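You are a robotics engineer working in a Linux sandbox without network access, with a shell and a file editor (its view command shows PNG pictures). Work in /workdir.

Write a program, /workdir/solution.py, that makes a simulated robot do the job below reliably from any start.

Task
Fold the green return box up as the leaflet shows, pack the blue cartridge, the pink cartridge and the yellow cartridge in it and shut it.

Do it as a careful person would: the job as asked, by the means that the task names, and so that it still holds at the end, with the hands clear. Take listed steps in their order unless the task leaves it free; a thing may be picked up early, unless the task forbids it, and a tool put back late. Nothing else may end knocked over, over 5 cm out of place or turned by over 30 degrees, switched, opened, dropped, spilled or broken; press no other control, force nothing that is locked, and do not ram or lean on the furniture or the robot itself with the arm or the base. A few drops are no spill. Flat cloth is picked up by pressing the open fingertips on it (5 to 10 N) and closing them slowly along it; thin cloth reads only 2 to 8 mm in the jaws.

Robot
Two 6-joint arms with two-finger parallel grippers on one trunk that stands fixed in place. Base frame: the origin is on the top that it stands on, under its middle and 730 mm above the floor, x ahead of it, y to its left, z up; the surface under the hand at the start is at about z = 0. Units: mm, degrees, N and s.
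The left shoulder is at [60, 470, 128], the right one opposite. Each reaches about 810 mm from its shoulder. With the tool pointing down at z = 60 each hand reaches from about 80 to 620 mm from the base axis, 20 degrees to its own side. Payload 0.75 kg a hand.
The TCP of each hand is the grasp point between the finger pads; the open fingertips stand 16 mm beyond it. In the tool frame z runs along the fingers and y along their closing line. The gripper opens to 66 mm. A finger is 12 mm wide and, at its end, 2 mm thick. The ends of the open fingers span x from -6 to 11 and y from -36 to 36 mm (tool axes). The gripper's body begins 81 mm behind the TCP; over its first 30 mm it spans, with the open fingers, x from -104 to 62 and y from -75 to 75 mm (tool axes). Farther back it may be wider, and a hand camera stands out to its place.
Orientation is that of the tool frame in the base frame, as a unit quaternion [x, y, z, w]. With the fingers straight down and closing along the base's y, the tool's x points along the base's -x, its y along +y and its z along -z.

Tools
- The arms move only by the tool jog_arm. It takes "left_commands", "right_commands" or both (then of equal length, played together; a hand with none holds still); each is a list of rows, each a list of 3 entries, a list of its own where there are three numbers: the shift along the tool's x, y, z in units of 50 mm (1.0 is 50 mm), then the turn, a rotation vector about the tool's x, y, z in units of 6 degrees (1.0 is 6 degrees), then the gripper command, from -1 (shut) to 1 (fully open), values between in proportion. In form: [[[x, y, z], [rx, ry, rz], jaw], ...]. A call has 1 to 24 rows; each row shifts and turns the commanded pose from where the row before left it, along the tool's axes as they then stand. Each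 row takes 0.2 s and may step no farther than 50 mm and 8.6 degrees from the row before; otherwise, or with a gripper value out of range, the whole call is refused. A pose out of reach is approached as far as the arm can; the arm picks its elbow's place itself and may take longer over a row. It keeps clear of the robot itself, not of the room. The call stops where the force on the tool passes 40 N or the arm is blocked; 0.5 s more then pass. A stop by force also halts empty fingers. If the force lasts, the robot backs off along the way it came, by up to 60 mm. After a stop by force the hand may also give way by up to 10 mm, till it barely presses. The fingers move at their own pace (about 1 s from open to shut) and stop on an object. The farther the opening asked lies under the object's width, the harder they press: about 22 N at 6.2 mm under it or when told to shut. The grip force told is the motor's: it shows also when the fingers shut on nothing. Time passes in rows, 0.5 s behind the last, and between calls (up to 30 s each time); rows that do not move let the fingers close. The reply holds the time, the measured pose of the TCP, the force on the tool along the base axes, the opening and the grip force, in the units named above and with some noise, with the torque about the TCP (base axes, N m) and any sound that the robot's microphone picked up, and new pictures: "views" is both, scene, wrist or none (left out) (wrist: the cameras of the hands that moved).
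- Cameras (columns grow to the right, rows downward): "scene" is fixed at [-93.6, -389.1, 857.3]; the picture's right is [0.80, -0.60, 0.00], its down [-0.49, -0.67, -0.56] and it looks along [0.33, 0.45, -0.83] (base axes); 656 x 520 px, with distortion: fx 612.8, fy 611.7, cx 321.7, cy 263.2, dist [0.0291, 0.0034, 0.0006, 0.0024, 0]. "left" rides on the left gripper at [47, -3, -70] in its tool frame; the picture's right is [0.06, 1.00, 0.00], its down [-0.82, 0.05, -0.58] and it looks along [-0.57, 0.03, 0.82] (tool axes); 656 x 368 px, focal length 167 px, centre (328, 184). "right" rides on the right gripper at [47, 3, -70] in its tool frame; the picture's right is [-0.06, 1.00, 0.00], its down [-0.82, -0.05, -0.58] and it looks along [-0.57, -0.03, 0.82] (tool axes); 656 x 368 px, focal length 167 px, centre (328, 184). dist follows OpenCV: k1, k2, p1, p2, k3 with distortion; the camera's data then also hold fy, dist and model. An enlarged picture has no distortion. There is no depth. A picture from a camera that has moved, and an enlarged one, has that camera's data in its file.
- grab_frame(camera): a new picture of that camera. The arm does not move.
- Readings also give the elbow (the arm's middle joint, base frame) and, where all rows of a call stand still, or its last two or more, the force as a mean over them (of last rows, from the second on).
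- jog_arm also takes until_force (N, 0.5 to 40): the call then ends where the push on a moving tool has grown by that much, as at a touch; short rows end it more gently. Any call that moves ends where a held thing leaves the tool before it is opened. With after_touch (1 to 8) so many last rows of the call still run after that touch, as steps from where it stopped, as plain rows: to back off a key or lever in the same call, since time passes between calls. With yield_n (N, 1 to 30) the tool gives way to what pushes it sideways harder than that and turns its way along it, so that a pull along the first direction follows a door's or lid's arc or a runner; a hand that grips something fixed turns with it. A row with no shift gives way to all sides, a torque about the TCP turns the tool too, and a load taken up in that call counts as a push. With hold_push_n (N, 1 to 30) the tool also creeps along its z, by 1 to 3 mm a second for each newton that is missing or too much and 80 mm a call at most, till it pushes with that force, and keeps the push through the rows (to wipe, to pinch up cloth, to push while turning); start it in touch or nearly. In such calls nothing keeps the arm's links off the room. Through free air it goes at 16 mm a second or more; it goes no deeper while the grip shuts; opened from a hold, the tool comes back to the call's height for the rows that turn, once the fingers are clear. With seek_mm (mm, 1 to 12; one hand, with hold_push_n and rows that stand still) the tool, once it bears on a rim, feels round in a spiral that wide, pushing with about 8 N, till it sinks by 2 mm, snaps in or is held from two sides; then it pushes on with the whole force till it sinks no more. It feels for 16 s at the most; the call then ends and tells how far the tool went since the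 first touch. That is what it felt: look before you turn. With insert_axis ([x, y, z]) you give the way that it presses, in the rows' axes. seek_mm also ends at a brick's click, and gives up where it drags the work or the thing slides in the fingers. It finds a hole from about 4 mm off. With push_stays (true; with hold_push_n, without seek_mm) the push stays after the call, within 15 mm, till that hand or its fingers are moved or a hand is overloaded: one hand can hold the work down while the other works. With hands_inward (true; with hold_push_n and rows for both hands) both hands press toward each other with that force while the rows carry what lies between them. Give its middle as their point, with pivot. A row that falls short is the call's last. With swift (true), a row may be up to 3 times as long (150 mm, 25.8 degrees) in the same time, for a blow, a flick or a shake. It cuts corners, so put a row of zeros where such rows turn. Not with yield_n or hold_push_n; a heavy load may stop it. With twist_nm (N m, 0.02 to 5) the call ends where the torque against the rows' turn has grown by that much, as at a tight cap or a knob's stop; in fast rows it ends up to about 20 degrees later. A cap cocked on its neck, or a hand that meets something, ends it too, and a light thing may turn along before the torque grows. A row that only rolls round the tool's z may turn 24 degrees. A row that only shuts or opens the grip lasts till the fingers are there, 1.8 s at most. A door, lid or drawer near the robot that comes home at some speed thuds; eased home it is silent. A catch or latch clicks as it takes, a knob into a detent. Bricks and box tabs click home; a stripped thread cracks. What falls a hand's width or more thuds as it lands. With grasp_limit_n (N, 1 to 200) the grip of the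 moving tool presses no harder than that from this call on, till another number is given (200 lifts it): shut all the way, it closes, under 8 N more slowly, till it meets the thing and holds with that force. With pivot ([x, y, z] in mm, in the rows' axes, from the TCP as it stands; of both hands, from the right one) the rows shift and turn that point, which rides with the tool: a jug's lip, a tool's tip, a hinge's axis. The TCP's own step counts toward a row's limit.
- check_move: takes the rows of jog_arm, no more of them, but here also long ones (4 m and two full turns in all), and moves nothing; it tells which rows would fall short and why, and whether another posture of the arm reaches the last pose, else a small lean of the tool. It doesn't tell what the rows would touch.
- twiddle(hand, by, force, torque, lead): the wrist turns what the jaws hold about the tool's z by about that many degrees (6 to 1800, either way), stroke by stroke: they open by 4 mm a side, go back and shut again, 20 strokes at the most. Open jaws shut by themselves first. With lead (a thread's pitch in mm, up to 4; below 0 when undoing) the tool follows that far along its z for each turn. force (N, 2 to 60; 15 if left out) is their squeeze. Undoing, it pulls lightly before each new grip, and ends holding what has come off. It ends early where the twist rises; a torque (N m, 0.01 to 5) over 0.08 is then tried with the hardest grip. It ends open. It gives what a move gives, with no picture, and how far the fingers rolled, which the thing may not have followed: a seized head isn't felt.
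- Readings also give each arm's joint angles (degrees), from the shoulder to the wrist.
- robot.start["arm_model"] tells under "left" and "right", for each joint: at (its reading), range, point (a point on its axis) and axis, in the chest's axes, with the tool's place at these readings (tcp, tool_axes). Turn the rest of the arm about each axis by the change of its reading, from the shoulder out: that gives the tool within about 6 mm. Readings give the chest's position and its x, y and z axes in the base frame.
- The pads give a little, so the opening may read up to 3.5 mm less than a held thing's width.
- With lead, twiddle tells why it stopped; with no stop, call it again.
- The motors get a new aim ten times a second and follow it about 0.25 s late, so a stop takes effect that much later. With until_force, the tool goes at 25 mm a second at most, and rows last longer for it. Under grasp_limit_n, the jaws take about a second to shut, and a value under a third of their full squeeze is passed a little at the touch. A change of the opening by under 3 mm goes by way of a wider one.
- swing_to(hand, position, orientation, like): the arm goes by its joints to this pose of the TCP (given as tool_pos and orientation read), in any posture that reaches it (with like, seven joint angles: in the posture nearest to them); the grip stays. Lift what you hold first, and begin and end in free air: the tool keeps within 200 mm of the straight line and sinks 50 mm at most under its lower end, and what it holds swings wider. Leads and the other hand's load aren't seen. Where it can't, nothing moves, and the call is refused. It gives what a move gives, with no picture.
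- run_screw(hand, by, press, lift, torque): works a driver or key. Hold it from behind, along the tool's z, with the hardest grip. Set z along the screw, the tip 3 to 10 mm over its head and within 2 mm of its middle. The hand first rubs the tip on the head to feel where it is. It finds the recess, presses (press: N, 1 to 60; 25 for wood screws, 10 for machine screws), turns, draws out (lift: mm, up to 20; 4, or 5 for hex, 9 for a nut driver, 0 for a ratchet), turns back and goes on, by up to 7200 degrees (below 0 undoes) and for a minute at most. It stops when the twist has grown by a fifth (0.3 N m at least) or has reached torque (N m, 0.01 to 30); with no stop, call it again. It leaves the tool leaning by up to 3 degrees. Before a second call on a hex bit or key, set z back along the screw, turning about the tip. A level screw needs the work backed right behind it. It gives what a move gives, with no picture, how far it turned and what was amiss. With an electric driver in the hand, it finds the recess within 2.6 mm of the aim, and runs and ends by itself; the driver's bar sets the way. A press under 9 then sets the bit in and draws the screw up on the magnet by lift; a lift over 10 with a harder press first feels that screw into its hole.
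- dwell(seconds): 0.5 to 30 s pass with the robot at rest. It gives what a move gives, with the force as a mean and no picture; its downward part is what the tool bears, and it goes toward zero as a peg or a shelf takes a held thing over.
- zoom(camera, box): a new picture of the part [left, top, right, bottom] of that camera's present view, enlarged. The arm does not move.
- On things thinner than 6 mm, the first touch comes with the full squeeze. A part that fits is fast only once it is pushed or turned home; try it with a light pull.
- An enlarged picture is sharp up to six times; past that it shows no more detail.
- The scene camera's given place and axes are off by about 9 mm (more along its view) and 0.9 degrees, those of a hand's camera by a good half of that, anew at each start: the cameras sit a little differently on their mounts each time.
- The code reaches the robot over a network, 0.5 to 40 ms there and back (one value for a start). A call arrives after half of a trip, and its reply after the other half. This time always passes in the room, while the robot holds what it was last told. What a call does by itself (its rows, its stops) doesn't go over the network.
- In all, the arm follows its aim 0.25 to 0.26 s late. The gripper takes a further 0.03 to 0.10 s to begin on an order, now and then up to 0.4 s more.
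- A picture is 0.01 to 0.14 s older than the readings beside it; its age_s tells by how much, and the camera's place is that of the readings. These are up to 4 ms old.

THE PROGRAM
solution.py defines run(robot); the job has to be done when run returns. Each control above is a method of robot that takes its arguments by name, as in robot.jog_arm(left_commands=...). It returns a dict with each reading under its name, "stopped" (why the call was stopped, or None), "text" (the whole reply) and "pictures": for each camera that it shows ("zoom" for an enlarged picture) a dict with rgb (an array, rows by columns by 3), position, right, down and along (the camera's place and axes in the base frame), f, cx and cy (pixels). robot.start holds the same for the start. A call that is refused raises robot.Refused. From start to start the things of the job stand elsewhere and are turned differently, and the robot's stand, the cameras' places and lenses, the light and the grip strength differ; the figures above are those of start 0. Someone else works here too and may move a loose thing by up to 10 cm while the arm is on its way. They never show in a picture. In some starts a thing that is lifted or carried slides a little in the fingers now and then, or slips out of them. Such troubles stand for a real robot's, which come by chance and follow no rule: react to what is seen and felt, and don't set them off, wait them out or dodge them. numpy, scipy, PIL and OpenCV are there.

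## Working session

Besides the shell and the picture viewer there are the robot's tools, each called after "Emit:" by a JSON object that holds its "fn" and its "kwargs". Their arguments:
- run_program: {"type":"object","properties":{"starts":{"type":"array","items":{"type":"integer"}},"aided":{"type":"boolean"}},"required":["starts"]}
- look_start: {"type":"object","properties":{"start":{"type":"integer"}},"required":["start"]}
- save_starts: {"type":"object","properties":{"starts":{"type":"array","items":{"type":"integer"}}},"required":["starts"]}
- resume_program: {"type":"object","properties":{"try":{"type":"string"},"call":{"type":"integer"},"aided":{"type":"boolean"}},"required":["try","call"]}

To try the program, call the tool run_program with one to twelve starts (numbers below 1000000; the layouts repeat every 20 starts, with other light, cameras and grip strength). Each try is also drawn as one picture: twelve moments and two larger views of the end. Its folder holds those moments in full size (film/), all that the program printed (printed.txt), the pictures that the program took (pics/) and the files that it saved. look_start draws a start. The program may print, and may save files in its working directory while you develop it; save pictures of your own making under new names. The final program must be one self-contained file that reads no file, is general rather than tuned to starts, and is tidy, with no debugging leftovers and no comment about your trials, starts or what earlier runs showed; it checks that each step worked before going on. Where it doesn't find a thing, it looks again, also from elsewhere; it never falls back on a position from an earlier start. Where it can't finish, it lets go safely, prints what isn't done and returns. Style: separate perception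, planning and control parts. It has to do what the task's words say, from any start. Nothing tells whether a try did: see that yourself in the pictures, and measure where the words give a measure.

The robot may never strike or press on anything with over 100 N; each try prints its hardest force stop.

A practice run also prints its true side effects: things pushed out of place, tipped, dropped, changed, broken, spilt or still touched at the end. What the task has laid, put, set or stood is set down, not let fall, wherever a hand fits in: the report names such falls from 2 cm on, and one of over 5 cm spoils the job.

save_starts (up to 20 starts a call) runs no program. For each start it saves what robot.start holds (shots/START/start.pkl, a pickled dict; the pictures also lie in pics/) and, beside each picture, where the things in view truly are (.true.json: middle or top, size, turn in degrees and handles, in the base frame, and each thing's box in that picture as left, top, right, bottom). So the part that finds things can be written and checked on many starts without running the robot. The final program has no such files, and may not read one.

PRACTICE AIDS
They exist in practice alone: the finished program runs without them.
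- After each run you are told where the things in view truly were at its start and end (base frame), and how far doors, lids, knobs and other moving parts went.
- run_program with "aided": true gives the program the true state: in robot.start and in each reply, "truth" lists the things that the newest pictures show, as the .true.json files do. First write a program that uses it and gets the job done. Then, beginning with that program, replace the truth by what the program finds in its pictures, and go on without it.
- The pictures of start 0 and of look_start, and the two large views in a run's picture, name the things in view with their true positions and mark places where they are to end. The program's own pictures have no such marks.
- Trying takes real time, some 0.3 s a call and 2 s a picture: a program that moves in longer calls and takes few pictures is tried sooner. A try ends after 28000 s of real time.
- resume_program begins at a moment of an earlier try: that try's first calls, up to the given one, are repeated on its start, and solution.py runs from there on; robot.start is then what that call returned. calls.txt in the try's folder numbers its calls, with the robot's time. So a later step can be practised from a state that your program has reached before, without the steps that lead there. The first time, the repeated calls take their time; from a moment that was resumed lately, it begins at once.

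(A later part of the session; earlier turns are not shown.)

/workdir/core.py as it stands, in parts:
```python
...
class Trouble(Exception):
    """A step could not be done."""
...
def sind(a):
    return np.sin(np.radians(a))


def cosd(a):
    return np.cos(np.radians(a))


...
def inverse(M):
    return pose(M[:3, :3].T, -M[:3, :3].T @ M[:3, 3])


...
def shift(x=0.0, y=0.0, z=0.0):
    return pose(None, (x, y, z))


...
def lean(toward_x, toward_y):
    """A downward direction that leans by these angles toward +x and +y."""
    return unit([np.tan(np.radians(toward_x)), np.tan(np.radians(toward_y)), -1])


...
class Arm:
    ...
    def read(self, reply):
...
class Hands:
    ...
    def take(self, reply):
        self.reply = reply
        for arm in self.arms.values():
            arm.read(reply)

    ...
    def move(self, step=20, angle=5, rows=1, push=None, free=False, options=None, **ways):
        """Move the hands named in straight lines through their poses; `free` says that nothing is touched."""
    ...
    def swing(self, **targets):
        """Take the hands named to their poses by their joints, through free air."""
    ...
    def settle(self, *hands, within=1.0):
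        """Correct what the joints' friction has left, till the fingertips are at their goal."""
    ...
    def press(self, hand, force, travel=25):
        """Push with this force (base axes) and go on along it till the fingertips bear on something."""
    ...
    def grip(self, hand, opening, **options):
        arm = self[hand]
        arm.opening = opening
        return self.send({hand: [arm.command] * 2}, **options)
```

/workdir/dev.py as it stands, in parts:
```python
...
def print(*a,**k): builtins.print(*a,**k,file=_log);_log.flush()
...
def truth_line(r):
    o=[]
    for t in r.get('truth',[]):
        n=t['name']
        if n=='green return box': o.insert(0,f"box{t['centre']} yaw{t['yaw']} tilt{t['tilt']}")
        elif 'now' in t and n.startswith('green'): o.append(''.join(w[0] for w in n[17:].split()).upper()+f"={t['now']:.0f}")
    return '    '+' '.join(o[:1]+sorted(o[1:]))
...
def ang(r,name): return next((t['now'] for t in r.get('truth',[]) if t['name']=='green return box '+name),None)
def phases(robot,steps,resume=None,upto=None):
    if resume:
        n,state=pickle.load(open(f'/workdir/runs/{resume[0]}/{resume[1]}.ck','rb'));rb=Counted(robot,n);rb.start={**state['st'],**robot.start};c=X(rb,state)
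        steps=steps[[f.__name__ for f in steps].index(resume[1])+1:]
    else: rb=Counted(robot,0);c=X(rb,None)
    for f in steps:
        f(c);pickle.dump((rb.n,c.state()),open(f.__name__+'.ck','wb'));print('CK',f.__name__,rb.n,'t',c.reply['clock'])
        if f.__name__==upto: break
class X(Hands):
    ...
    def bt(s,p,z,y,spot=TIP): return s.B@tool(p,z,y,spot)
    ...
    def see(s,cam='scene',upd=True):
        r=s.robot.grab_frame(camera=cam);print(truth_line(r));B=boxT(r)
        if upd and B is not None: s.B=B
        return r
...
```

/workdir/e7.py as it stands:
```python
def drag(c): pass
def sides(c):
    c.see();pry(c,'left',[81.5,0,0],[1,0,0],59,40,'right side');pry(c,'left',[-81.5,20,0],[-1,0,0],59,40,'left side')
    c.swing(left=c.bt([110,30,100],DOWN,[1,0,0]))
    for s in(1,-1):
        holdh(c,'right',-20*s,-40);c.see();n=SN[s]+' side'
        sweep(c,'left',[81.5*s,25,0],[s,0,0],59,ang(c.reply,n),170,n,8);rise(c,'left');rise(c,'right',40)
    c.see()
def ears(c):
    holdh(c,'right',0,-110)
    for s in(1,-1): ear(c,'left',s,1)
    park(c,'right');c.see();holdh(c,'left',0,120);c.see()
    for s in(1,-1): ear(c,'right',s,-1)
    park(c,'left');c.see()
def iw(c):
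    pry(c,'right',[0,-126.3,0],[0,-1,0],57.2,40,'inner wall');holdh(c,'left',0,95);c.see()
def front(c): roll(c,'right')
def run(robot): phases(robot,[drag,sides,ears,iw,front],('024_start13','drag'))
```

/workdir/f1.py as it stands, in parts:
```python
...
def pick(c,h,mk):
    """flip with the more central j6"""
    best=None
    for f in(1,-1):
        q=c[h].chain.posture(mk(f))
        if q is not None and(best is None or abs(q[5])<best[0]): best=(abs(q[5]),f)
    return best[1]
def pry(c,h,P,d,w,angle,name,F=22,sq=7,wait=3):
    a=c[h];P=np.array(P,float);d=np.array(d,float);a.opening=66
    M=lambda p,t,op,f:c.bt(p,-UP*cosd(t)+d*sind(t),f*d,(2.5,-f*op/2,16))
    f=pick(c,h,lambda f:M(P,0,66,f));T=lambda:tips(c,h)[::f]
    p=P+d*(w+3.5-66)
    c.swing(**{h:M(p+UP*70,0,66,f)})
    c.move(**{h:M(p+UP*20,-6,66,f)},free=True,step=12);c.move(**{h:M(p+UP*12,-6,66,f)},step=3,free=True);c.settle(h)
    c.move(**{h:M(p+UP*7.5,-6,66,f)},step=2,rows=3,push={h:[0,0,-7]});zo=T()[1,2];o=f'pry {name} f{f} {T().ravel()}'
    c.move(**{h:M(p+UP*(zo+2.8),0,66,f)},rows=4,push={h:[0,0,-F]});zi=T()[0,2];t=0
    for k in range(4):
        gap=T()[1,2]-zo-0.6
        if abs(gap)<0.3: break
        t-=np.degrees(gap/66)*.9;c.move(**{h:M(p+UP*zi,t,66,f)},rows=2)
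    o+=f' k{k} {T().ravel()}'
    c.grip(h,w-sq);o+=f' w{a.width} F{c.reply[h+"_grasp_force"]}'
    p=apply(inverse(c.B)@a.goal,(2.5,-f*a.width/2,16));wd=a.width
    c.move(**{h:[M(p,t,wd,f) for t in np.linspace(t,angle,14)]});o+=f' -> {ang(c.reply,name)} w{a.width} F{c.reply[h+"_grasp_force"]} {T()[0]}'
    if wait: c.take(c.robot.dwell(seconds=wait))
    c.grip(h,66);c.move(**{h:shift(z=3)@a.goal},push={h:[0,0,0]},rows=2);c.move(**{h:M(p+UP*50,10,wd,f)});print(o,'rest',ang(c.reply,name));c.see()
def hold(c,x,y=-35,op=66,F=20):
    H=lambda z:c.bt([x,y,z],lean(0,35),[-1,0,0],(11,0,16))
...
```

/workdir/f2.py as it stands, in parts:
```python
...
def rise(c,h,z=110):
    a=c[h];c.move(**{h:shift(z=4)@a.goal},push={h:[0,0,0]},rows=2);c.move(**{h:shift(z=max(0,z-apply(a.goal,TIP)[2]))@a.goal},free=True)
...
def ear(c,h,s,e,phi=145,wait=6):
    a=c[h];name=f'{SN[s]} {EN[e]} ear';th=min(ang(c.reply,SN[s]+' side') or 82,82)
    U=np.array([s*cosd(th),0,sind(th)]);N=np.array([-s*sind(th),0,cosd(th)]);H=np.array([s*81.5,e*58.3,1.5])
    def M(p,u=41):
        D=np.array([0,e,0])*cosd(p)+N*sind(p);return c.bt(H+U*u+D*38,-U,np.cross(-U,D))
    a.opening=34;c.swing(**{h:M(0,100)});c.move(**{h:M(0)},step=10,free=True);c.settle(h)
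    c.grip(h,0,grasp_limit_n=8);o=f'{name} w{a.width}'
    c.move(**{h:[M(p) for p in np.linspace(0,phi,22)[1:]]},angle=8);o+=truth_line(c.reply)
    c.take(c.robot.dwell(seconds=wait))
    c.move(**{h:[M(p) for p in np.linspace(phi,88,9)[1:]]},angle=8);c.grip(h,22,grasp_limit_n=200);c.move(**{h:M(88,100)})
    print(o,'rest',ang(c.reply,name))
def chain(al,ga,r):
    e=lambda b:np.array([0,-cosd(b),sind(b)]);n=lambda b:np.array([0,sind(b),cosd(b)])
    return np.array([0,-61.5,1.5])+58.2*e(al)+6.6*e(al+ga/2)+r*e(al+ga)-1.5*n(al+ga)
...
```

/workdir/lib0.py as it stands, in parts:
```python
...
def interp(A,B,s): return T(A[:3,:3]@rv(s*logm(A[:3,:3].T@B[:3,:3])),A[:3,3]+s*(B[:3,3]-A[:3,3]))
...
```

Emit:
{"fn": "resume_program", "kwargs": {"try": "runs/024_start13", "call": 22, "aided": true}}

```text
start 13: the program ran to its end; ended at 309 s after 252 calls; force stops 0; side effects: none; picture: runs/033_start13/film.png
truly, at the start (base frame, mm): green return box middle [295.0, 174.0, 2.0], turned -7.0 degrees; blue cartridge middle [189.0, -112.0, 8.0], turned 153.0 degrees; green return box inside top [295.0, 176.0, 3.0], turned -7.0 degrees; pink cartridge middle [448.0, -62.0, 8.0], turned 85.0 degrees; yellow cartridge middle [424.0, -152.0, 8.0], turned 16.0 degrees; green return box right side middle [404.0, 160.0, 2.0], turned to -0.0 degrees (shut 90.0, open 0.0); green return box right front ear middle [393.0, 73.0, 2.0], turned to -0.0 degrees (shut 90.0, open 0.0); green return box right back ear middle [415.0, 247.0, 2.0], turned to 0.0 degrees (shut 90.0, open 0.0); green return box front wall middle [283.0, 84.0, 2.0], turned to -0.0 degrees (shut 90.0, open 0.0); green return box back wall middle [306.0, 264.0, 2.0], turned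 to -0.0 degrees (shut 90.0, open 0.0); green return box wall top middle [279.0, 52.0, 2.0], turned to -0.0 degrees (shut 90.0, open 0.0); green return box inner wall middle [275.0, 20.0, 2.0], turned to -0.0 degrees (shut 90.0, open 0.0); green return box right lid wing middle [414.0, 340.0, 2.0], turned to 0.0 degrees (shut 90.0, open 0.0); green return box lid middle [316.0, 349.0, 2.0], turned to -0.0 degrees (shut 90.0, open 0.0); leaflet middle [598.0, 319.0, 133.0], turned -88.0 degrees; green return box left side middle [185.0, 187.0, 2.0], turned to -0.0 degrees (shut 90.0, open 0.0)
truly, at the end (base frame, mm): green return box middle [201.0, 113.0, 2.0], turned -1.0 degrees; blue cartridge middle [154.0, -188.0, 8.0], turned 174.0 degrees; green return box inside top [201.0, 114.0, 3.0], turned -1.0 degrees; pink cartridge middle [448.0, -62.0, 8.0], turned 85.0 degrees; yellow cartridge middle [424.0, -152.0, 8.0], turned 16.0 degrees; green return box inner wall middle [198.0, -42.0, 2.0], turned to 0.5 degrees (shut 90.0, open 0.0); green return box wall top middle [198.0, -10.0, 2.0], turned to -0.4 degrees (shut 90.0, open 0.0); green return box front wall middle [199.0, 22.0, 2.0], turned to -0.1 degrees (shut 90.0, open 0.0); green return box right front ear middle [310.0, 23.0, 2.0], turned to 0.2 degrees (shut 90.0, open 0.0); green return box left front ear middle [89.0, 28.0, 2.0], turned to 0.2 degrees (shut 90.0, open 0.0); green return box right side middle [312.0, 110.0, 2.0], turned to 0.2 degrees (shut 90.0, open 0.0); green return box left side middle [91.0, 115.0, 2.0], turned to 0.4 degrees (shut 90.0, open 0.0); green return box back wall middle [204.0, 204.0, 2.0], turned to 0.1 degrees (shut 90.0, open 0.0); green return box right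 back ear middle [314.0, 198.0, 2.0], turned to 0.1 degrees (shut 90.0, open 0.0); green return box left back ear middle [93.0, 203.0, 2.0], turned to 0.1 degrees (shut 90.0, open 0.0); green return box lid middle [206.0, 289.0, 2.0], turned to -0.0 degrees (shut 90.0, open 0.0)
truly, parts that move: green return box right side turns from 90 (shut) to 0 (open) degrees: -0 at the start, -0 to 0.2 on the way, 0.2 at the end; green return box right front ear turns from 90 (shut) to 0 (open) degrees: -0 at the start, -0 to 0.2 on the way, 0.2 at the end; green return box right back ear turns from 90 (shut) to 0 (open) degrees: 0 at the start, 0 to 0.2 on the way, 0.1 at the end; green return box front wall turns from 90 (shut) to 0 (open) degrees: -0 at the start, -0.8 to -0 on the way, -0.1 at the end; green return box back wall turns from 90 (shut) to 0 (open) degrees: -0 at the start, -0 to 0.1 on the way, 0.1 at the end; green return box wall top turns from 90 (shut) to 0 (open) degrees: -0 at the start, -0.5 to 0.9 on the way, -0.4 at the end; green return box inner wall turns from 90 (shut) to 0 (open) degrees: -0 at the start, -0 to 8.8 on the way, 0.5 at the end; green return box right lid wing turns from 90 (shut) to 0 (open) degrees: 0 at the start, 0 to 0 on the way, 0 at the end
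```

```bash
cd /workdir; ./lg
```

```text
 box[202, 60, 2] yaw-4 tilt0
0.2 7 22: 2.4/0.3 w52.7 F8.1 2.3/0.4 -> 2.3/2.6 3.4 w52.7 -> 2.7/7.4 7.9 w52.7 rest 0.8
0.6 7 22: 2.7/0.8 w52.7 F9.3 2.7/0.8 -> 2.6/2.9 3.7 w52.7 -> 2.9/7.8 7.9 w52.7 rest 0.7
1 7 22: 2.7/1.2 w53.8 F9 2.8/1.3 -> 2.6/3.2 4.9 w53.3 -> 2.9/7.9 8.8 w53.3 rest 0.4
1.4 7 22: 2/1.5 w54.9 F15.6 2.1/1.3 -> 2.3/3.7 3.4 w54.8 -> 2.3/7.4 0.9 w49.6 rest -0
0.6 4 22: 2.2/0.4 w56.4 F9 2.4/0.3 -> 2.5/2.8 3 w56.3 -> 2.5/7.6 7.2 w56.3 rest 0.4
1 4 22: 2.4/1.1 w55.8 F9 2.5/1 -> 2.5/3.2 3.9 w55.9 -> 2.7/8.2 8 w55.4 rest 1.3
0.2 10 22: 2.5/0.3 w51.1 F11.3 2.5/0.5 -> 2.7/3 4.8 w50.7 -> 3/7.4 8.8 w50.7 rest 0.3
0.6 10 22: 2.5/0.4 w50.6 F12.2 2.7/1.1 -> 3/3.5 4.3 w50.6 -> 3.2/7.9 8.6 w50.6 rest 0.3
0.6 7 14: 2.2/0.7 w53.4 F9.6 2.3/0.8 -> 2.3/3.1 3.7 w53.3 -> 2.5/7.6 0.3 w50.2 rest 0.2
0.2 7 22: 2.4/0.3 w52.8 F9.1 2.7/0.8 -> 2.6/3.1 3.6 w52.8 -> 2.9/7.1 7.1 w52.8 rest 0.6
0.6 7 22: 2.3/0.6 w54.9 F14.7 2.4/0.8 -> 2.5/2.5 3.4 w54.3 -> 2.9/6.2 6.6 w53.5 rest 0.6
1 7 22: 2.3/1.2 w53.5 F9.6 2.6/1.6 -> 2.6/3.6 3.7 w53.6 -> 2.7/5.6 5.5 w53.6 rest 0.6
1.4 7 22: 2.9/1.4 w52.7 F9 2.8/1.9 -> 3.1/4 4.3 w52.7 -> 2.9/5.9 6.3 w52.7 rest 0.6
0.6 4 22: 2.4/0.7 w57.2 F13.9 2.4/1 -> 2.5/3.1 3.7 w56.1 -> 2.6/5 5.6 w55.1 rest 0.8
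1 4 22: 2.5/0.8 w57 F12 2.6/1 -> 2.4/2.7 3.7 w57 -> 2.4/4.7 5.5 w55.8 rest 1
 CUT None ['right hand out of reach, approached as far as the arm can: row 2 (row 2: the arm would meet the other arm; short by 3 mm and 2 degrees)']
0.2 10 22: 2.5/0.4 w52.3 F15.2 2.6/0.7 -> 2.7/2.8 5.3 w52.1 -> 2.8/4.6 6.8 w50.8 rest 0.5
0.6 10 22: 0.8/0.7 w46.8 F0 0.7/0.9 -> 0.5/0.8 0.5 w46.8 -> 0.4/0.7 0.5 w46.8 rest 0
0.6 7 14: 2.7/0.5 w51.3 F4.2 2.8/1.2 -> 2.7/1.5 0.6 w50.4 -> 2.7/1.6 0.6 w50.4 rest 0.5
CK st 274 t 309.4
```

```bash
cd /workdir
python - <<'E'
s=open('f1.py').read()
s=s.replace("def pry(c,h,P,d,w,angle,name,F=22,sq=7,wait=3):","def pry(c,*a):\n    for i in range(3):\n        if pry1(c,*a): return\n    raise Trouble('pry')\ndef pry1(c,h,P,d,w,angle,name,F=25,sq=6,wait=3):")
s=s.replace("-zo-0.6","-zo-0.3").replace("if abs(gap)<0.3","if abs(gap)<0.25")
s=s.replace("    if wait: c.take","    ok=c.reply[h+'_grasp_force']>2\n    if wait: c.take")
s=s.replace("print(o,'rest',ang(c.reply,name));c.see()\n","print(o,'rest',ang(c.reply,name));c.see();return ok\n")
open('f1.py','w').write(s)
s=open('e7.py').read()
s=s.replace("170,n,8","149,n,8")
open('e7.py','w').write(s)
s=open('f2.py').read()
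s=s.replace("or 82,82)","or 84,84)")
open('f2.py','w').write(s)
E
./mk f1.py f2.py e7.py
```

```text
(no output)
```

Emit:
{"fn": "resume_program", "kwargs": {"try": "runs/024_start13", "call": 22, "aided": true}}

```text
start 13: the program ran to its end; ended at 367 s after 193 calls; force stops 0; side effects: ink box inner is still touched; ink box back is still touched; picture: runs/034_start13/film.png
truly, at the start (base frame, mm): green return box middle [295.0, 174.0, 2.0], turned -7.0 degrees; blue cartridge middle [189.0, -112.0, 8.0], turned 153.0 degrees; green return box inside top [295.0, 176.0, 3.0], turned -7.0 degrees; pink cartridge middle [448.0, -62.0, 8.0], turned 85.0 degrees; yellow cartridge middle [424.0, -152.0, 8.0], turned 16.0 degrees; green return box right side middle [404.0, 160.0, 2.0], turned to -0.0 degrees (shut 90.0, open 0.0); green return box right front ear middle [393.0, 73.0, 2.0], turned to -0.0 degrees (shut 90.0, open 0.0); green return box right back ear middle [415.0, 247.0, 2.0], turned to 0.0 degrees (shut 90.0, open 0.0); green return box front wall middle [283.0, 84.0, 2.0], turned to -0.0 degrees (shut 90.0, open 0.0); green return box back wall middle [306.0, 264.0, 2.0], turned to -0.0 degrees (shut 90.0, open 0.0); green return box wall top middle [279.0, 52.0, 2.0], turned to -0.0 degrees (shut 90.0, open 0.0); green return box inner wall middle [275.0, 20.0, 2.0], turned to -0.0 degrees (shut 90.0, open 0.0); green return box right lid wing middle [414.0, 340.0, 2.0], turned to 0.0 degrees (shut 90.0, open 0.0); green return box lid middle [316.0, 349.0, 2.0], turned to -0.0 degrees (shut 90.0, open 0.0); leaflet middle [598.0, 319.0, 133.0], turned -88.0 degrees; green return box left side middle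 [185.0, 187.0, 2.0], turned to -0.0 degrees (shut 90.0, open 0.0)
truly, at the end (base frame, mm): green return box middle [204.0, 66.0, 2.0], turned -4.0 degrees; blue cartridge middle [154.0, -188.0, 8.0], turned 174.0 degrees; green return box inside top [204.0, 68.0, 3.0], turned -4.0 degrees; pink cartridge middle [448.0, -62.0, 8.0], turned 85.0 degrees; yellow cartridge middle [424.0, -152.0, 8.0], turned 16.0 degrees; green return box back wall middle [211.0, 157.0, 1.0], turned to 0.4 degrees (shut 90.0, open 0.0); green return box inner wall middle [200.0, 11.0, 89.0], turned to 37.1 degrees (shut 90.0, open 0.0); green return box wall top middle [199.0, -6.0, 63.0], turned to 11.4 degrees (shut 90.0, open 0.0); green return box left back ear middle [143.0, 132.0, 40.0], turned to 84.6 degrees (shut 90.0, open 0.0); green return box lid middle [217.0, 242.0, 2.0], turned to 0.2 degrees (shut 90.0, open 0.0); green return box right back ear middle [276.0, 122.0, 40.0], turned to 86.0 degrees (shut 90.0, open 0.0); green return box front wall middle [200.0, -1.0, 31.0], turned to 78.5 degrees (shut 90.0, open 0.0); green return box left front ear middle [134.0, 14.0, 41.0], turned to 91.0 degrees (shut 90.0, open 0.0); green return box right front ear middle [267.0, 4.0, 41.0], turned to 91.1 degrees (shut 90.0, open 0.0); green return box left lid wing middle [120.0, 252.0, 2.0], turned to 0.2 degrees (shut 90.0, open 0.0); green return box left side middle [111.0, 73.0, 29.0], turned to 66.5 degrees (shut 90.0, open 0.0)
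truly, parts that move: green return box right side turns from 90 (shut) to 0 (open) degrees: -0 at the start, -0 to 136.8 on the way, 66.9 at the end; green return box right front ear turns from 90 (shut) to 0 (open) degrees: -0 at the start, -4.2 to 154.7 on the way, 91.1 at the end; green return box right back ear turns from 90 (shut) to 0 (open) degrees: 0 at the start, -4.2 to 147.6 on the way, 86 at the end; green return box front wall turns from 90 (shut) to 0 (open) degrees: -0 at the start, -0.1 to 107.5 on the way, 78.5 at the end; green return box back wall turns from 90 (shut) to 0 (open) degrees: -0 at the start, -0.7 to 11.8 on the way, 0.4 at the end; green return box wall top turns from 90 (shut) to 0 (open) degrees: -0 at the start, -0.3 to 24.2 on the way, 11.4 at the end; green return box inner wall turns from 90 (shut) to 0 (open) degrees: -0 at the start, -0 to 65.3 on the way, 37.1 at the end; green return box right lid wing turns from 90 (shut) to 0 (open) degrees: 0 at the start, 0 to 0.2 on the way, 0.2 at the end
```

```bash
cd /workdir; ./lg
```

```text
 box[202, 60, 2] yaw-4 tilt0
pry right side f1 [78.6 1. 8.3 143.8 0.9 1.4] k1 [78.1 1.1 4. 143.9 1.4 1.9] w57.2 F11.6 -> 42 w54.7 F14.3 [81.6 0.4 5.6] rest 17.8 | box[199, 60, 2] yaw-4 tilt0 RS=18
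pry left side f-1 [-78.7 20.7 9.3 -143.9 20.5 2.6] k1 [-78.5 21.2 4.4 -144.3 22. 2.8] w57 F12.7 -> 41.4 w54.6 F14 [-81.9 21. 5.8] rest 19 | box[201, 59, 2] yaw-3 tilt0 LS=19 RS=18 | box[202, 59, 2] yaw-3 tilt0 LS=19 RS=18
sweep 149 -22 box[202, 60, 2] yaw-3 tilt0 LS=19 RBE=-2 RFE=-2 RS=136. rest 80.4 | box[202, 61, 2] yaw-3 tilt0 LS=19 RBE=-1 RFE=-1 RS=80
sweep 149 -22 box[202, 61, 2] yaw-3 tilt0 LBE=-4 LFE=-4 LS=137 RBE=-1 RFE=-1 RS=80. rest 82.3 | box[202, 61, 2] yaw-4 tilt0 LBE=-1 LFE=-1 LS=82 RBE=-1 RFE=-1 RS=80
CK sides 93 t 154.3
right back ear w2.3 box[202, 62, 2] yaw-3 tilt0 LBE=-1 LFE=-1 LS=82 RBE=147 RFE=-1 RS=81 WT=1 rest 86.6
left back ear w2.2 box[202, 62, 2] yaw-4 tilt1 BW=-1 FW=1 LBE=144 LFE=-1 LS=83 RBE=87 RFE=-1 RS=80 WT=1 rest 85.2 | box[202, 63, 2] yaw-4 tilt0 LBE=85 LFE=-1 LS=82 RBE=87 RFE=-1 RS=80 WT=1 | box[202, 62, 2] yaw-4 tilt0 LBE=85 LS=82 RBE=87 RFE=-1 RS=80
right front ear w2.3 box[202, 62, 2] yaw-4 tilt0 LBE=85 RBE=86 RFE=144 RS=81 WT=1 rest 84.9
left front ear w2.3 box[202, 61, 2] yaw-4 tilt0 LBE=85 LFE=145 LS=83 RBE=86 RFE=85 WT=1 rest 85.5 | box[202, 61, 2] yaw-4 tilt0 LBE=85 LFE=86 LS=83 RBE=86 RFE=85 RS=80 WT=1
CK ears 160 t 293.8
pry inner wall f-1 [0.3 -121.6 7.9 0.2 -187.1 1. ] k1 [0.3 -121.9 3.6 -0. -187.7 1.5] w54.1 F8.3 -> 37.4 w52.9 F6 [-0. -125.5 5.4] rest 16.5 | box[203, 68, 2] yaw-4 tilt0 IW=16 LBE=85 LFE=84 LS=81 RBE=86 RFE=85 RS=81 | box[204, 67, 2] yaw-4 tilt0 IW=16 LBE=85 LFE=84 LS=81 RBE=86 RFE=85
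CK iw 184 t 330.6
8 30 0 22.1 [-0.1 0.3 0.3] box[204, 67, 2] yaw-4 tilt0 FW=5 IW=28 LBE=85 LFE=84 LS=81 RBE=86 RFE=85 WT=7
15 38 0 23.1 [0. 0.7 0.5] box[204, 67, 2] yaw-4 tilt1 BW=1 FW=10 IW=35 LBE=85 LFE=84 LS=81 RBE=86 RFE=85 WT=11
30 52 0 22.4 [0.7 2. 1.3] box[204, 68, 13] yaw-4 tilt10 BW=10 FW=14 IW=42 LBE=85 LFE=84 LS=81 RBE=86 RFE=85 WT=12
50 65 0 22.2 [1.6 2.1 1.3] box[204, 68, 14] yaw-4 tilt12 BW=12 FW=56 IW=22 LBE=85 LFE=84 LS=81 RBE=86 RFE=85 WT=4 | box[204, 68, 14] yaw-4 tilt12 BW=12 FW=56 IW=22 LBE=85 LFE=84 LS=81 RBE=86 RFE=85 WT=4
70 80 0 22.8 [3.1 3.6 -0.5] box[204, 67, 9] yaw-4 tilt7 BW=7 FW=94 IW=22 LBE=85 LFE=112 LS=80 RBE=86 RFE=110 RS=80 WT=6
85 90 0 22.6 [2.4 2.2 -1.7] box[204, 67, 2] yaw-4 tilt1 BW=1 FW=108 IW=35 LBE=85 LFE=148 LS=65 RBE=86 RFE=147 RS=65 WT=19 | box[204, 67, 2] yaw-4 tilt1 BW=1 FW=108 IW=35 LBE=85 LFE=148 LS=65 RBE=86 RFE=147 RS=65 WT=19
90 100 48.4 0.1 [2.8 -4.1 -9.3] box[204, 67, 2] yaw-4 tilt0 FW=105 IW=47 LBE=85 LFE=140 LS=65 RBE=86 RFE=140 RS=65 WT=23
90 115 48.5 1.5 [2.5 -8. -15.6] box[204, 66, 2] yaw-4 tilt0 FW=107 IW=51 LBE=85 LFE=147 LS=66 RBE=86 RFE=147 RS=66 WT=24
90 130 42.6 2 [2.1 -13.3 -24.4] box[204, 66, 1] yaw-4 tilt0 FW=106 IW=53 LBE=85 LFE=149 LS=67 RBE=86 RFE=149 RS=67 WT=24 | box[204, 66, 1] yaw-4 tilt0 FW=106 IW=53 LBE=85 LFE=149 LS=67 RBE=86 RFE=149 RS=67 WT=24
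90 145 36.7 7.6 [2. -18.3 -32.1] box[204, 66, 2] yaw-4 tilt0 FW=106 IW=56 LBE=85 LFE=150 LS=67 RBE=86 RFE=150 RS=67 WT=24
90 160 29.2 16 [1.7 -19.5 -38.4] box[204, 66, 2] yaw-4 tilt0 FW=106 IW=60 LBE=85 LFE=151 LS=67 RBE=86 RFE=151 RS=67 WT=21
90 172 25.7 31 [1.5 -21.4 -41.5] box[204, 66, 1] yaw-4 tilt0 FW=106 IW=63 LBE=85 LFE=152 LS=68 RBE=86 RFE=152 RS=68 WT=18
90 180 24.4 31.4 [1.6 -24.3 -42.6] box[204, 66, 1] yaw-4 tilt0 FW=106 IW=64 LBE=85 LFE=152 LS=67 RBE=86 RFE=152 RS=67 WT=17
24.3 | box[204, 66, 1] yaw-4 tilt0 FW=106 IW=65 LBE=85 LFE=152 LS=67 RBE=86 RFE=152 RS=67 WT=16 | box[204, 66, 2] yaw-4 tilt0 FW=78 IW=37 LBE=85 LFE=91 LS=66 RBE=86 RFE=91 WT=11
CK front 215 t 366.5
```

```bash
cd /workdir
cat > f3.py <<'E'
def pin(c,h,x,y,tl=30,F=20,d405=1):
    """shut fingers, rail along y"""
    g=1 if h=='right' else -1
    H=lambda z:c.bt([x,y,z],lean(0,g*tl),[0,d405,0])
    c[h].opening=0
    c.swing(**{h:H(120)});c.move(**{h:H(20)},step=12,free=True);c.move(**{h:H(7)},step=3,free=True)
    c.press(h,[0,0,-F])
def crease(c,h):
    a=c[h];g0=ang(c.reply,'inner wall');s=12;a.opening=66;tl=5
    def M(ga,f,out=0,up=0):
        d=np.array([0,-out,up]);z=lean(0,tl)
        if ga<85: return c.bt(chain(0,ga,55)+d,z,[0,f,0],(2.5,-f*34,16-s))
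        return c.bt(chain(0,ga,55-s)+d,z,[0,f,0],(2.5,-f*np.interp(ga,[100,170],[33,33.6]),16))
    f=pick(c,h,lambda f:M(g0,f))
    c.swing(**{h:M(g0,f,10,90)});c.move(**{h:M(g0,f,10,10)},free=True);c.move(**{h:M(g0,f,10)},step=4,free=True);c.settle(h)
    c.move(**{h:M(g0,f,3)},step=3);g=g0
    for g1 in(45,80,120,160,186):
        c.move(**{h:[M(x,f) for x in np.linspace(g,g1,7)[1:]]});g=g1;print(g1,a.miss,truth_line(c.reply))
    c.take(c.robot.dwell(seconds=8));c.see(upd=False)
    c.move(**{h:[M(x,f) for x in np.linspace(186,95,10)[1:]]+[M(95,f,6,0),M(95,f,6,50)]});c.see()
def raisefw(c,h):
    a=c[h];a.opening=0;t=42;A=np.array([0,-61.5,1.5])
    e=lambda b:np.array([0,-cosd(b),sind(b)]);n=lambda b:np.array([0,sind(b),cosd(b)])
    def M(al,f,out=0,up=0):
        d=np.array([0,-out,up]);s=np.interp(al,[25,70],[4,13])
        if al<70: return c.bt(A+e(al+4.5)*np.interp(al,[0,40],[60.5,62])+d,lean(0,t),[0,f,0],(2.5,f*(1.1+s*.4),16-s))
        return c.bt(A+e(al)*48+n(al)*2+d,lean(0,t),[0,f,0],(2.5,f*1.1,16))
    a0=ang(c.reply,'front wall');f=pick(c,h,lambda f:M(a0,f))
    c.swing(**{h:M(a0,f,14,90)});c.move(**{h:M(a0,f,14,10)},free=True);c.move(**{h:M(a0,f,14,2)},step=4,free=True);c.settle(h)
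    c.move(**{h:[M(a0,f,10,-1),M(a0,f,0,-1)]},step=2);g=a0;print(a.miss,truth_line(c.reply))
    for g1 in(15,40,60,75,88,96):
        c.move(**{h:[M(x,f) for x in np.linspace(g,g1,5)[1:]]});g=g1;print(g1,a.miss,truth_line(c.reply))
    c.take(c.robot.dwell(seconds=8));c.see(upd=False)
    c.move(**{h:[M(x,f) for x in np.linspace(96,50,7)[1:]]+[M(50,f,15,0),M(50,f,15,50)]});c.see()
def cup(c,h):
    a=c[h];A=np.array([0,-61.5,1.5])
    e=lambda b:np.array([0,-cosd(b),sind(b)]);n=lambda b:np.array([0,sind(b),cosd(b)])
    def M(al,r,t,op,f,out=0,back=0):
        z=lean(0,t);return c.bt(A+e(al)*r-n(al)*(1.5+out)-z*back,z,[0,f,0],(2.5,-f*op/2,16))
    a0=ang(c.reply,'front wall');f=pick(c,h,lambda f:M(a0,48,40,66,f));a.opening=66
    c.swing(**{h:M(a0,48,40,66,f,8,60)});c.move(**{h:M(a0,48,40,66,f,8)},step=8,free=True);c.settle(h)
    for al,r,t,op in[(a0,48,40,66),(75,48,32,66),(90,48,20,66),(90,48,10,60),(90,46,0,54),(90,38,0,48),(90,28,0,41),(90,22,0,32),(90,18,0,22),(90,17,0,14)]:
        a.opening=op;c.move(**{h:M(al,r,t,op,f)},step=5,rows=3);print(al,r,t,a.width,c.reply[h+'_grasp_force'],a.miss,truth_line(c.reply))
    a.opening=0;c.move(**{h:M(90,17,0,9.6,f)},rows=3);c.grip(h,0);print(a.width);c.see(upd=False)
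    c.grip(h,30);rise(c,h);c.see()
E
cat > e7.py <<'E'
def iw(c): pass
def creased(c): crease(c,'right')
def raised(c):
    rise(c,'left');c.swing(right=c.bt([0,-190,120],lean(0,30),[0,1,0]));pin(c,'left',0,5,25);c.see();raisefw(c,'right')
def cupped(c):
    rise(c,'left');pin(c,'left',0,130,35);cup(c,'right')
def run(robot): phases(robot,[iw,creased,raised,cupped],('034_start13','iw'))
E
./mk f1.py f2.py f3.py e7.py
```

```text
(no output)
```

Emit:
{"fn": "resume_program", "kwargs": {"try": "runs/034_start13", "call": 184, "aided": true}}

```text
start 13: the program ran to its end; ended at 442 s after 74 calls; force stops 1, the hardest at 45 N; side effects: ink box lid is still touched; picture: runs/035_start13/film.png
truly, at the start (base frame, mm): green return box middle [295.0, 174.0, 2.0], turned -7.0 degrees; blue cartridge middle [189.0, -112.0, 8.0], turned 153.0 degrees; green return box inside top [295.0, 176.0, 3.0], turned -7.0 degrees; pink cartridge middle [448.0, -62.0, 8.0], turned 85.0 degrees; yellow cartridge middle [424.0, -152.0, 8.0], turned 16.0 degrees; green return box right side middle [404.0, 160.0, 2.0], turned to -0.0 degrees (shut 90.0, open 0.0); green return box right front ear middle [393.0, 73.0, 2.0], turned to -0.0 degrees (shut 90.0, open 0.0); green return box right back ear middle [415.0, 247.0, 2.0], turned to 0.0 degrees (shut 90.0, open 0.0); green return box front wall middle [283.0, 84.0, 2.0], turned to -0.0 degrees (shut 90.0, open 0.0); green return box back wall middle [306.0, 264.0, 2.0], turned to -0.0 degrees (shut 90.0, open 0.0); green return box wall top middle [279.0, 52.0, 2.0], turned to -0.0 degrees (shut 90.0, open 0.0); green return box inner wall middle [275.0, 20.0, 2.0], turned to -0.0 degrees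 (shut 90.0, open 0.0); green return box right lid wing middle [414.0, 340.0, 2.0], turned to 0.0 degrees (shut 90.0, open 0.0); green return box lid middle [316.0, 349.0, 2.0], turned to -0.0 degrees (shut 90.0, open 0.0); leaflet middle [598.0, 319.0, 133.0], turned -88.0 degrees; green return box left side middle [185.0, 187.0, 2.0], turned to -0.0 degrees (shut 90.0, open 0.0)
truly, at the end (base frame, mm): green return box middle [210.0, 113.0, 2.0], turned -4.0 degrees; blue cartridge middle [154.0, -188.0, 8.0], turned 174.0 degrees; green return box inside top [210.0, 114.0, 3.0], turned -4.0 degrees; pink cartridge middle [448.0, -62.0, 8.0], turned 85.0 degrees; yellow cartridge middle [424.0, -152.0, 8.0], turned 16.0 degrees; green return box lid middle [223.0, 289.0, 2.0], turned to 0.4 degrees (shut 90.0, open 0.0); green return box back wall middle [217.0, 203.0, 2.0], turned to -0.5 degrees (shut 90.0, open 0.0); green return box inner wall middle [202.0, 0.0, 43.0], turned to 90.4 degrees (shut 90.0, open 0.0); green return box left front ear middle [148.0, 56.0, 35.0], turned to 84.0 degrees (shut 90.0, open 0.0); green return box left back ear middle [158.0, 178.0, 35.0], turned to 84.0 degrees (shut 90.0, open 0.0); green return box right back ear middle [272.0, 169.0, 35.0], turned to 85.4 degrees (shut 90.0, open 0.0); green return box right front ear middle [263.0, 47.0, 35.0], turned to 83.9 degrees (shut 90.0, open 0.0); green return box right lid wing middle [321.0, 284.0, 2.0], turned to 0.2 degrees (shut 90.0, open 0.0); green return box left lid wing middle [126.0, 299.0, 2.0], turned to 0.2 degrees (shut 90.0, open 0.0); green return box front wall middle [203.0, 23.0, 8.0], turned to 12.3 degrees (shut 90.0, open 0.0); green return box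 wall top middle [201.0, -8.0, 15.0], turned to 11.7 degrees (shut 90.0, open 0.0)
truly, parts that move: green return box right side turns from 90 (shut) to 0 (open) degrees: -0 at the start, -0 to 136.8 on the way, 80.4 at the end; green return box right front ear turns from 90 (shut) to 0 (open) degrees: -0 at the start, -4.2 to 144.9 on the way, 83.9 at the end; green return box right back ear turns from 90 (shut) to 0 (open) degrees: 0 at the start, -4.2 to 147.6 on the way, 85.4 at the end; green return box front wall turns from 90 (shut) to 0 (open) degrees: -0 at the start, -0.1 to 46.9 on the way, 12.3 at the end; green return box back wall turns from 90 (shut) to 0 (open) degrees: -0 at the start, -0.7 to 0.3 on the way, -0.5 at the end; green return box wall top turns from 90 (shut) to 0 (open) degrees: -0 at the start, -0.3 to 25.7 on the way, 11.7 at the end; green return box inner wall turns from 90 (shut) to 0 (open) degrees: -0 at the start, -0 to 154.4 on the way, 90.4 at the end; green return box right lid wing turns from 90 (shut) to 0 (open) degrees: 0 at the start, 0 to 0.2 on the way, 0.2 at the end
```

```bash
cd /workdir; ./lg | sed 's/ [LR]BE=8[4-7]//g; s/ tilt0//'
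```

```text
45 [-2.7 4.3 2.2] box[204, 67, 2] yaw-4 IW=33 LFE=84 LS=81 RFE=85 WT=8
80 [-3.2 1.5 0.6] box[204, 67, 2] yaw-4 FW=7 IW=59 LFE=84 LS=81 RFE=85 WT=13
120 [-3.4 3.4 0.9] box[204, 67, 2] yaw-4 FW=9 IW=104 LFE=84 LS=81 RFE=85 RS=81 WT=13
160 [-3.4 0.7 -1.2] box[204, 67, 2] yaw-4 FW=3 IW=147 LFE=84 LS=81 RFE=85 RS=81 WT=10
186 [-4. -2.4 -3.5] box[204, 67, 2] yaw-4 IW=154 LFE=84 LS=81 RFE=85 RS=81 WT=24 | box[204, 66, 2] yaw-4 tilt0 IW=154 LFE=84 LS=81 RFE=85 RS=81 WT=26 | box[204, 66, 2] yaw-4 tilt0 IW=92 LFE=84 LS=81 RFE=85 WT=12
CK creased 201 t 359.5 | box[205, 67, 2] yaw-4 IW=92 LFE=84 LS=81 RFE=85 RS=81 WT=12
[-2.8 5.2 -1.7] box[205, 67, 2] yaw-4 IW=92 LFE=84 LS=81 RFE=85 RS=81 WT=12
15 [-2.7 7.6 7. ] box[205, 67, 2] yaw-4 FW=7 IW=92 LFE=84 LS=81 RFE=85 RS=81 WT=12
40 [-5.6 13.4 8.1] box[206, 70, 1] yaw-3 FW=25 IW=92 LFE=84 LS=81 RFE=85 RS=81 WT=12
 CUT stopped in row 3 (right hand): the force on the tool passed its limit at 45 N (the readings are from after the stop); the commanded pose is now the measured one []
60 [0. 0. 0.] box[208, 73, 2] yaw-3 FW=33 IW=92 LFE=84 LS=81 RFE=85 RS=81 WT=12
75 [-1.2 2.2 -3. ] box[209, 97, 2] yaw-4 FW=47 IW=92 LFE=84 LS=81 RFE=84 RS=80 WT=12
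88 [-1.1 -1. -5.7] box[210, 109, 2] yaw-4 FW=22 IW=93 LFE=84 LS=81 RFE=84 RS=80 WT=12
96 [-1.8 -0.4 -6.1] box[210, 112, 2] yaw-4 FW=21 IW=97 LFE=84 LS=81 RFE=84 RS=80 WT=12 | box[210, 113, 2] yaw-4 tilt0 FW=21 IW=97 LFE=84 LS=81 RFE=84 RS=80 WT=12 | box[210, 113, 2] yaw-4 tilt0 FW=20 IW=92 LFE=84 LS=81 RFE=84 RS=80 WT=12
CK raised 228 t 404.4
20.5 48 40 66.1 0 [1.5 1.5 4.3] box[210, 113, 2] yaw-4 BW=-1 IW=144 LFE=84 RFE=84 WT=16
75 48 32 66.1 0 [8.3 2.6 6.7] box[210, 113, 2] yaw-4 FW=15 IW=128 LFE=84 RFE=84 WT=14
90 48 20 66.1 0 [11.2 3. 8.5] box[210, 113, 2] yaw-4 FW=13 IW=96 LFE=84 LS=81 RFE=84 WT=12
90 48 10 59.9 0 [9.9 1. 5.7] box[210, 113, 2] yaw-4 FW=13 IW=92 LFE=84 LS=81 RFE=84 RS=80 WT=12
90 46 0 53.8 0.1 [9.3 0.8 6.1] box[210, 113, 2] yaw-4 FW=13 IW=92 LFE=84 LS=81 RFE=84 RS=80 WT=12
90 38 0 48.2 0 [8.9 -0.2 5.9] box[210, 113, 2] yaw-4 FW=13 IW=92 LFE=84 LS=81 RFE=84 RS=80 WT=12
90 28 0 41.1 0.1 [9.7 0.7 6.2] box[210, 113, 2] yaw-4 FW=13 IW=92 LFE=84 LS=81 RFE=84 RS=80 WT=12
90 22 0 32 0.1 [10.2 -0.2 5.4] box[210, 113, 2] yaw-4 FW=13 IW=92 LFE=84 LS=81 RFE=84 RS=80 WT=12
90 18 0 21.8 0 [10.9 0. 6.3] box[210, 113, 2] yaw-4 FW=13 IW=92 LFE=84 LS=81 RFE=84 WT=12
90 17 0 14 0.1 [11.6 0.1 6.2] box[210, 113, 2] yaw-4 FW=13 IW=92 LFE=84 LS=81 RFE=84 WT=12
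0.1 | box[210, 113, 2] yaw-4 FW=13 IW=92 LFE=84 LS=81 RFE=84 WT=12 | box[210, 113, 2] yaw-4 tilt0 FW=12 IW=90 LFE=84 RFE=84 WT=12
CK cupped 258 t 441.9
```

```bash
cd /workdir
cat > f4.py <<'E'
A_=np.array([0,-61.5,1.5])
e_=lambda b:np.array([0,-cosd(b),sind(b)]);n_=lambda b:np.array([0,sind(b),cosd(b)])
def lift(c,h):
    a=c[h];a.opening=66;t=15
    def M(al,f,out=0,up=0):
        d=np.array([0,-out,up]);s=np.interp(al,[30,70],[2.5,12])
        if al<72: return c.bt(A_+e_(al+1)*np.interp(al,[0,30],[64,65.5])+d,lean(0,t),[0,f,0],(2.5,-f*(33+s*.07),16-s))
        return c.bt(A_+e_(al)*53-n_(al)*0+d,lean(0,t),[0,f,0],(2.5,-f*33,16))
    a0=max(0,ang(c.reply,'front wall'));f=pick(c,h,lambda f:M(a0,f));c.f=f
    c.swing(**{h:M(a0,f,12,90)});c.move(**{h:M(a0,f,12,10)},free=True);c.move(**{h:M(a0,f,10,3)},step=4,free=True);c.settle(h)
    c.move(**{h:[M(a0,f,7,0),M(a0,f,0,0)]},step=2);g=a0;print(a.miss,truth_line(c.reply))
    for g1 in(8,20,40,60,75,90):
        c.move(**{h:[M(x,f) for x in np.linspace(g,g1,5)[1:]]});g=g1;print(g1,a.miss,truth_line(c.reply))
    c.see(upd=False)
def cup(c,h):
    a=c[h];f=1 if (inverse(c.B)@a.goal)[1,1]>0 else -1
    M=lambda r,t,op:c.bt(A_+e_(90)*r-n_(90)*1,lean(0,t),[0,f,0],(2.5,-f*op/2,16))
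    for r,t,op in[(53,15,52),(50,5,50),(44,0,48),(36,0,44),(29,0,38),(25,0,30),(22,0,22),(20,0,14)]:
        a.opening=op;c.move(**{h:M(r,t,op)},step=5,rows=3);print(r,t,a.width,c.reply[h+'_grasp_force'],a.miss,truth_line(c.reply))
    a.opening=0;c.move(**{h:M(20,0,9.6)},rows=3);c.grip(h,0);print(a.width);c.see(upd=False)
    c.move(**{h:M(15,0,9.6)},rows=3);print(a.width,a.miss,truth_line(c.reply))
    c.grip(h,30);rise(c,h);c.see()
E
cat > e7.py <<'E'
def creased(c): pass
def raised(c):
    rise(c,'left');pin(c,'left',0,38,40);c.see();lift(c,'right')
def cupped(c):
    rise(c,'left',40);c.move(left=shift(y=60,z=60)@c['left'].goal);c.see();cup(c,'right')
def run(robot): phases(robot,[creased,raised,cupped],('035_start13','creased'))
E
./mk f1.py f2.py f3.py f4.py e7.py
```

```text
(no output)
```

Emit:
{"fn": "resume_program", "kwargs": {"try": "runs/035_start13", "call": 201, "aided": true}}

```text
start 13: the program ran to its end; ended at 407 s after 43 calls; force stops 1, the hardest at 46 N; side effects: none; picture: runs/036_start13/film.png
truly, at the start (base frame, mm): green return box middle [295.0, 174.0, 2.0], turned -7.0 degrees; blue cartridge middle [189.0, -112.0, 8.0], turned 153.0 degrees; green return box inside top [295.0, 176.0, 3.0], turned -7.0 degrees; pink cartridge middle [448.0, -62.0, 8.0], turned 85.0 degrees; yellow cartridge middle [424.0, -152.0, 8.0], turned 16.0 degrees; green return box right side middle [404.0, 160.0, 2.0], turned to -0.0 degrees (shut 90.0, open 0.0); green return box right front ear middle [393.0, 73.0, 2.0], turned to -0.0 degrees (shut 90.0, open 0.0); green return box right back ear middle [415.0, 247.0, 2.0], turned to 0.0 degrees (shut 90.0, open 0.0); green return box front wall middle [283.0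, 84.0, 2.0], turned to -0.0 degrees (shut 90.0, open 0.0); green return box back wall middle [306.0, 264.0, 2.0], turned to -0.0 degrees (shut 90.0, open 0.0); green return box wall top middle [279.0, 52.0, 2.0], turned to -0.0 degrees (shut 90.0, open 0.0); green return box inner wall middle [275.0, 20.0, 2.0], turned to -0.0 degrees (shut 90.0, open 0.0); green return box right lid wing middle [414.0, 340.0, 2.0], turned to 0.0 degrees (shut 90.0, open 0.0); green return box lid middle [316.0, 349.0, 2.0], turned to -0.0 degrees (shut 90.0, open 0.0); leaflet middle [598.0, 319.0, 133.0], turned -88.0 degrees; green return box left side middle [185.0, 187.0, 2.0], turned to -0.0 degrees (shut 90.0, open 0.0)
truly, at the end (base frame, mm): green return box middle [206.0, 91.0, 2.0], turned -3.0 degrees; blue cartridge middle [154.0, -188.0, 8.0], turned 174.0 degrees; green return box inside top [206.0, 93.0, 3.0], turned -3.0 degrees; pink cartridge middle [448.0, -62.0, 8.0], turned 85.0 degrees; yellow cartridge middle [424.0, -152.0, 8.0], turned 16.0 degrees; green return box inner wall middle [202.0, 19.0, 66.0], turned to 90.4 degrees (shut 90.0, open 0.0); green return box wall top middle [200.0, -6.0, 52.0], turned to 12.3 degrees (shut 90.0, open 0.0); green return box left back ear middle [151.0, 156.0, 36.0], turned to 84.5 degrees (shut 90.0, open 0.0); green return box right back ear middle [267.0, 148.0, 35.0], turned to 85.9 degrees (shut 90.0, open 0.0); green return box back wall middle [211.0, 182.0, 2.0], turned to 0.0 degrees (shut 90.0, open 0.0); green return box front wall middle [201.0, 13.0, 25.0], turned to 53.7 degrees (shut 90.0, open 0.0); green return box right front ear middle [260.0, 27.0, 35.0], turned to 84.9 degrees (shut 90.0,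 open 0.0); green return box left front ear middle [144.0, 35.0, 36.0], turned to 85.5 degrees (shut 90.0, open 0.0); green return box left side middle [119.0, 97.0, 30.0], turned to 78.8 degrees (shut 90.0, open 0.0); green return box right side middle [292.0, 86.0, 30.0], turned to 80.6 degrees (shut 90.0, open 0.0); green return box lid middle [216.0, 267.0, 2.0], turned to 0.0 degrees (shut 90.0, open 0.0)
truly, parts that move: green return box right side turns from 90 (shut) to 0 (open) degrees: -0 at the start, -0 to 80.7 on the way, 80.6 at the end; green return box right front ear turns from 90 (shut) to 0 (open) degrees: -0 at the start, -0 to 118.3 on the way, 84.9 at the end; green return box right back ear turns from 90 (shut) to 0 (open) degrees: 0 at the start, 0 to 86.3 on the way, 85.9 at the end; green return box front wall turns from 90 (shut) to 0 (open) degrees: -0 at the start, -0 to 94 on the way, 53.7 at the end; green return box back wall turns from 90 (shut) to 0 (open) degrees: -0 at the start, -0 to 0.1 on the way, 0 at the end; green return box wall top turns from 90 (shut) to 0 (open) degrees: -0 at the start, -0.2 to 25.7 on the way, 12.3 at the end; green return box inner wall turns from 90 (shut) to 0 (open) degrees: -0 at the start, -0 to 154.4 on the way, 90.4 at the end; green return box right lid wing turns from 90 (shut) to 0 (open) degrees: 0 at the start, 0 to 0.2 on the way, 0.2 at the end
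```

```bash
cd /workdir; ./lg | sed 's/ [LR]BE=8[4-7]//g; s/ tilt0//g'
```

```text
 box[204, 67, 1] yaw-4 IW=92 LFE=84 LS=81 RFE=85 RS=81 WT=12
[-0.1 1.8 -1.4] box[204, 67, 1] yaw-4 IW=92 LFE=84 LS=81 RFE=85 RS=81 WT=12
8 [0.3 1.4 2. ] box[204, 67, 1] yaw-4 FW=6 IW=92 LFE=84 LS=81 RFE=85 RS=81 WT=12
20 [0.1 3.3 3.6] box[204, 67, 1] yaw-4 FW=13 IW=92 LFE=84 LS=81 RFE=85 RS=81 WT=12
40 [-0.2 6.8 3.3] box[204, 67, 1] yaw-4 FW=31 IW=92 LFE=84 LS=81 RFE=85 RS=81 WT=14
60 [-0.6 0.4 -10.7] box[204, 67, 1] yaw-4 FW=62 IW=92 LFE=84 LS=81 RFE=85 RS=81 WT=15
75 [-0.9 -4.2 -14.8] box[205, 67, 1] yaw-4 FW=80 IW=89 LFE=87 LS=81 RFE=87 RS=81 WT=14
90 [-1.1 -3.2 -13.6] box[205, 67, 1] yaw-4 FW=91 IW=86 LFE=96 LS=81 RFE=96 RS=80 WT=15 | box[205, 67, 1] yaw-4 FW=91 IW=86 LFE=96 LS=81 RFE=96 RS=80 WT=15
CK raised 224 t 388.5 | box[205, 68, 2] yaw-4 FW=91 IW=85 LFE=97 LS=81 RFE=97 RS=80 WT=15
53 15 52 0 [-0.4 -5. -13.5] box[205, 76, 2] yaw-4 FW=86 IW=85 LFE=89 LS=81 RFE=89 RS=80 WT=14
50 5 49.6 0 [-0.1 -4.4 -16.2] box[205, 76, 2] yaw-4 FW=85 IW=85 LFE=88 LS=81 RFE=88 RS=80 WT=14
44 0 48.2 0.9 [-0.3 -7.2 -22.7] box[205, 76, 2] yaw-4 FW=88 IW=85 LFE=89 LS=81 RFE=89 RS=80 WT=14
36 0 44 0.2 [-0.7 -11.2 -30.7] box[205, 76, 2] yaw-4 FW=91 IW=85 LFE=94 LS=80 RFE=94 RS=80 WT=14
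29 0 38.3 1.1 [-0.8 -12.4 -37.9] box[205, 76, 2] yaw-4 FW=92 IW=81 LFE=98 LS=80 RFE=98 RS=80 WT=18
25 0 30.5 0 [-0.8 -13.7 -41.7] box[205, 76, 2] yaw-4 FW=92 IW=76 LFE=104 LS=80 RFE=104 RS=80 WT=19
22 0 22 0.1 [-1. -14.6 -44.1] box[205, 76, 2] yaw-4 FW=93 IW=73 LFE=110 LS=80 RFE=110 RS=80 WT=20
20 0 14.5 1.4 [-1. -15.6 -45.5] box[205, 76, 2] yaw-4 FW=94 IW=70 LFE=114 LS=80 RFE=113 RS=80 WT=21
0.1 | box[205, 80, 2] yaw-3 FW=94 IW=70 LFE=116 LS=80 RFE=117 RS=80 WT=21
0.1 [-2.1 -17.4 -50.7] box[205, 80, 2] yaw-3 FW=94 IW=66 LFE=117 LS=80 RFE=118 RS=80 WT=25
 CUT stopped in row 1 (right hand): the force on the tool passed its limit at 46 N (the readings are from after the stop); the commanded pose is now the measured one [] | box[206, 91, 2] yaw-3 FW=54 IW=90 LFE=86 LS=79 RFE=85 RS=81 WT=12
CK cupped 244 t 407.3
```

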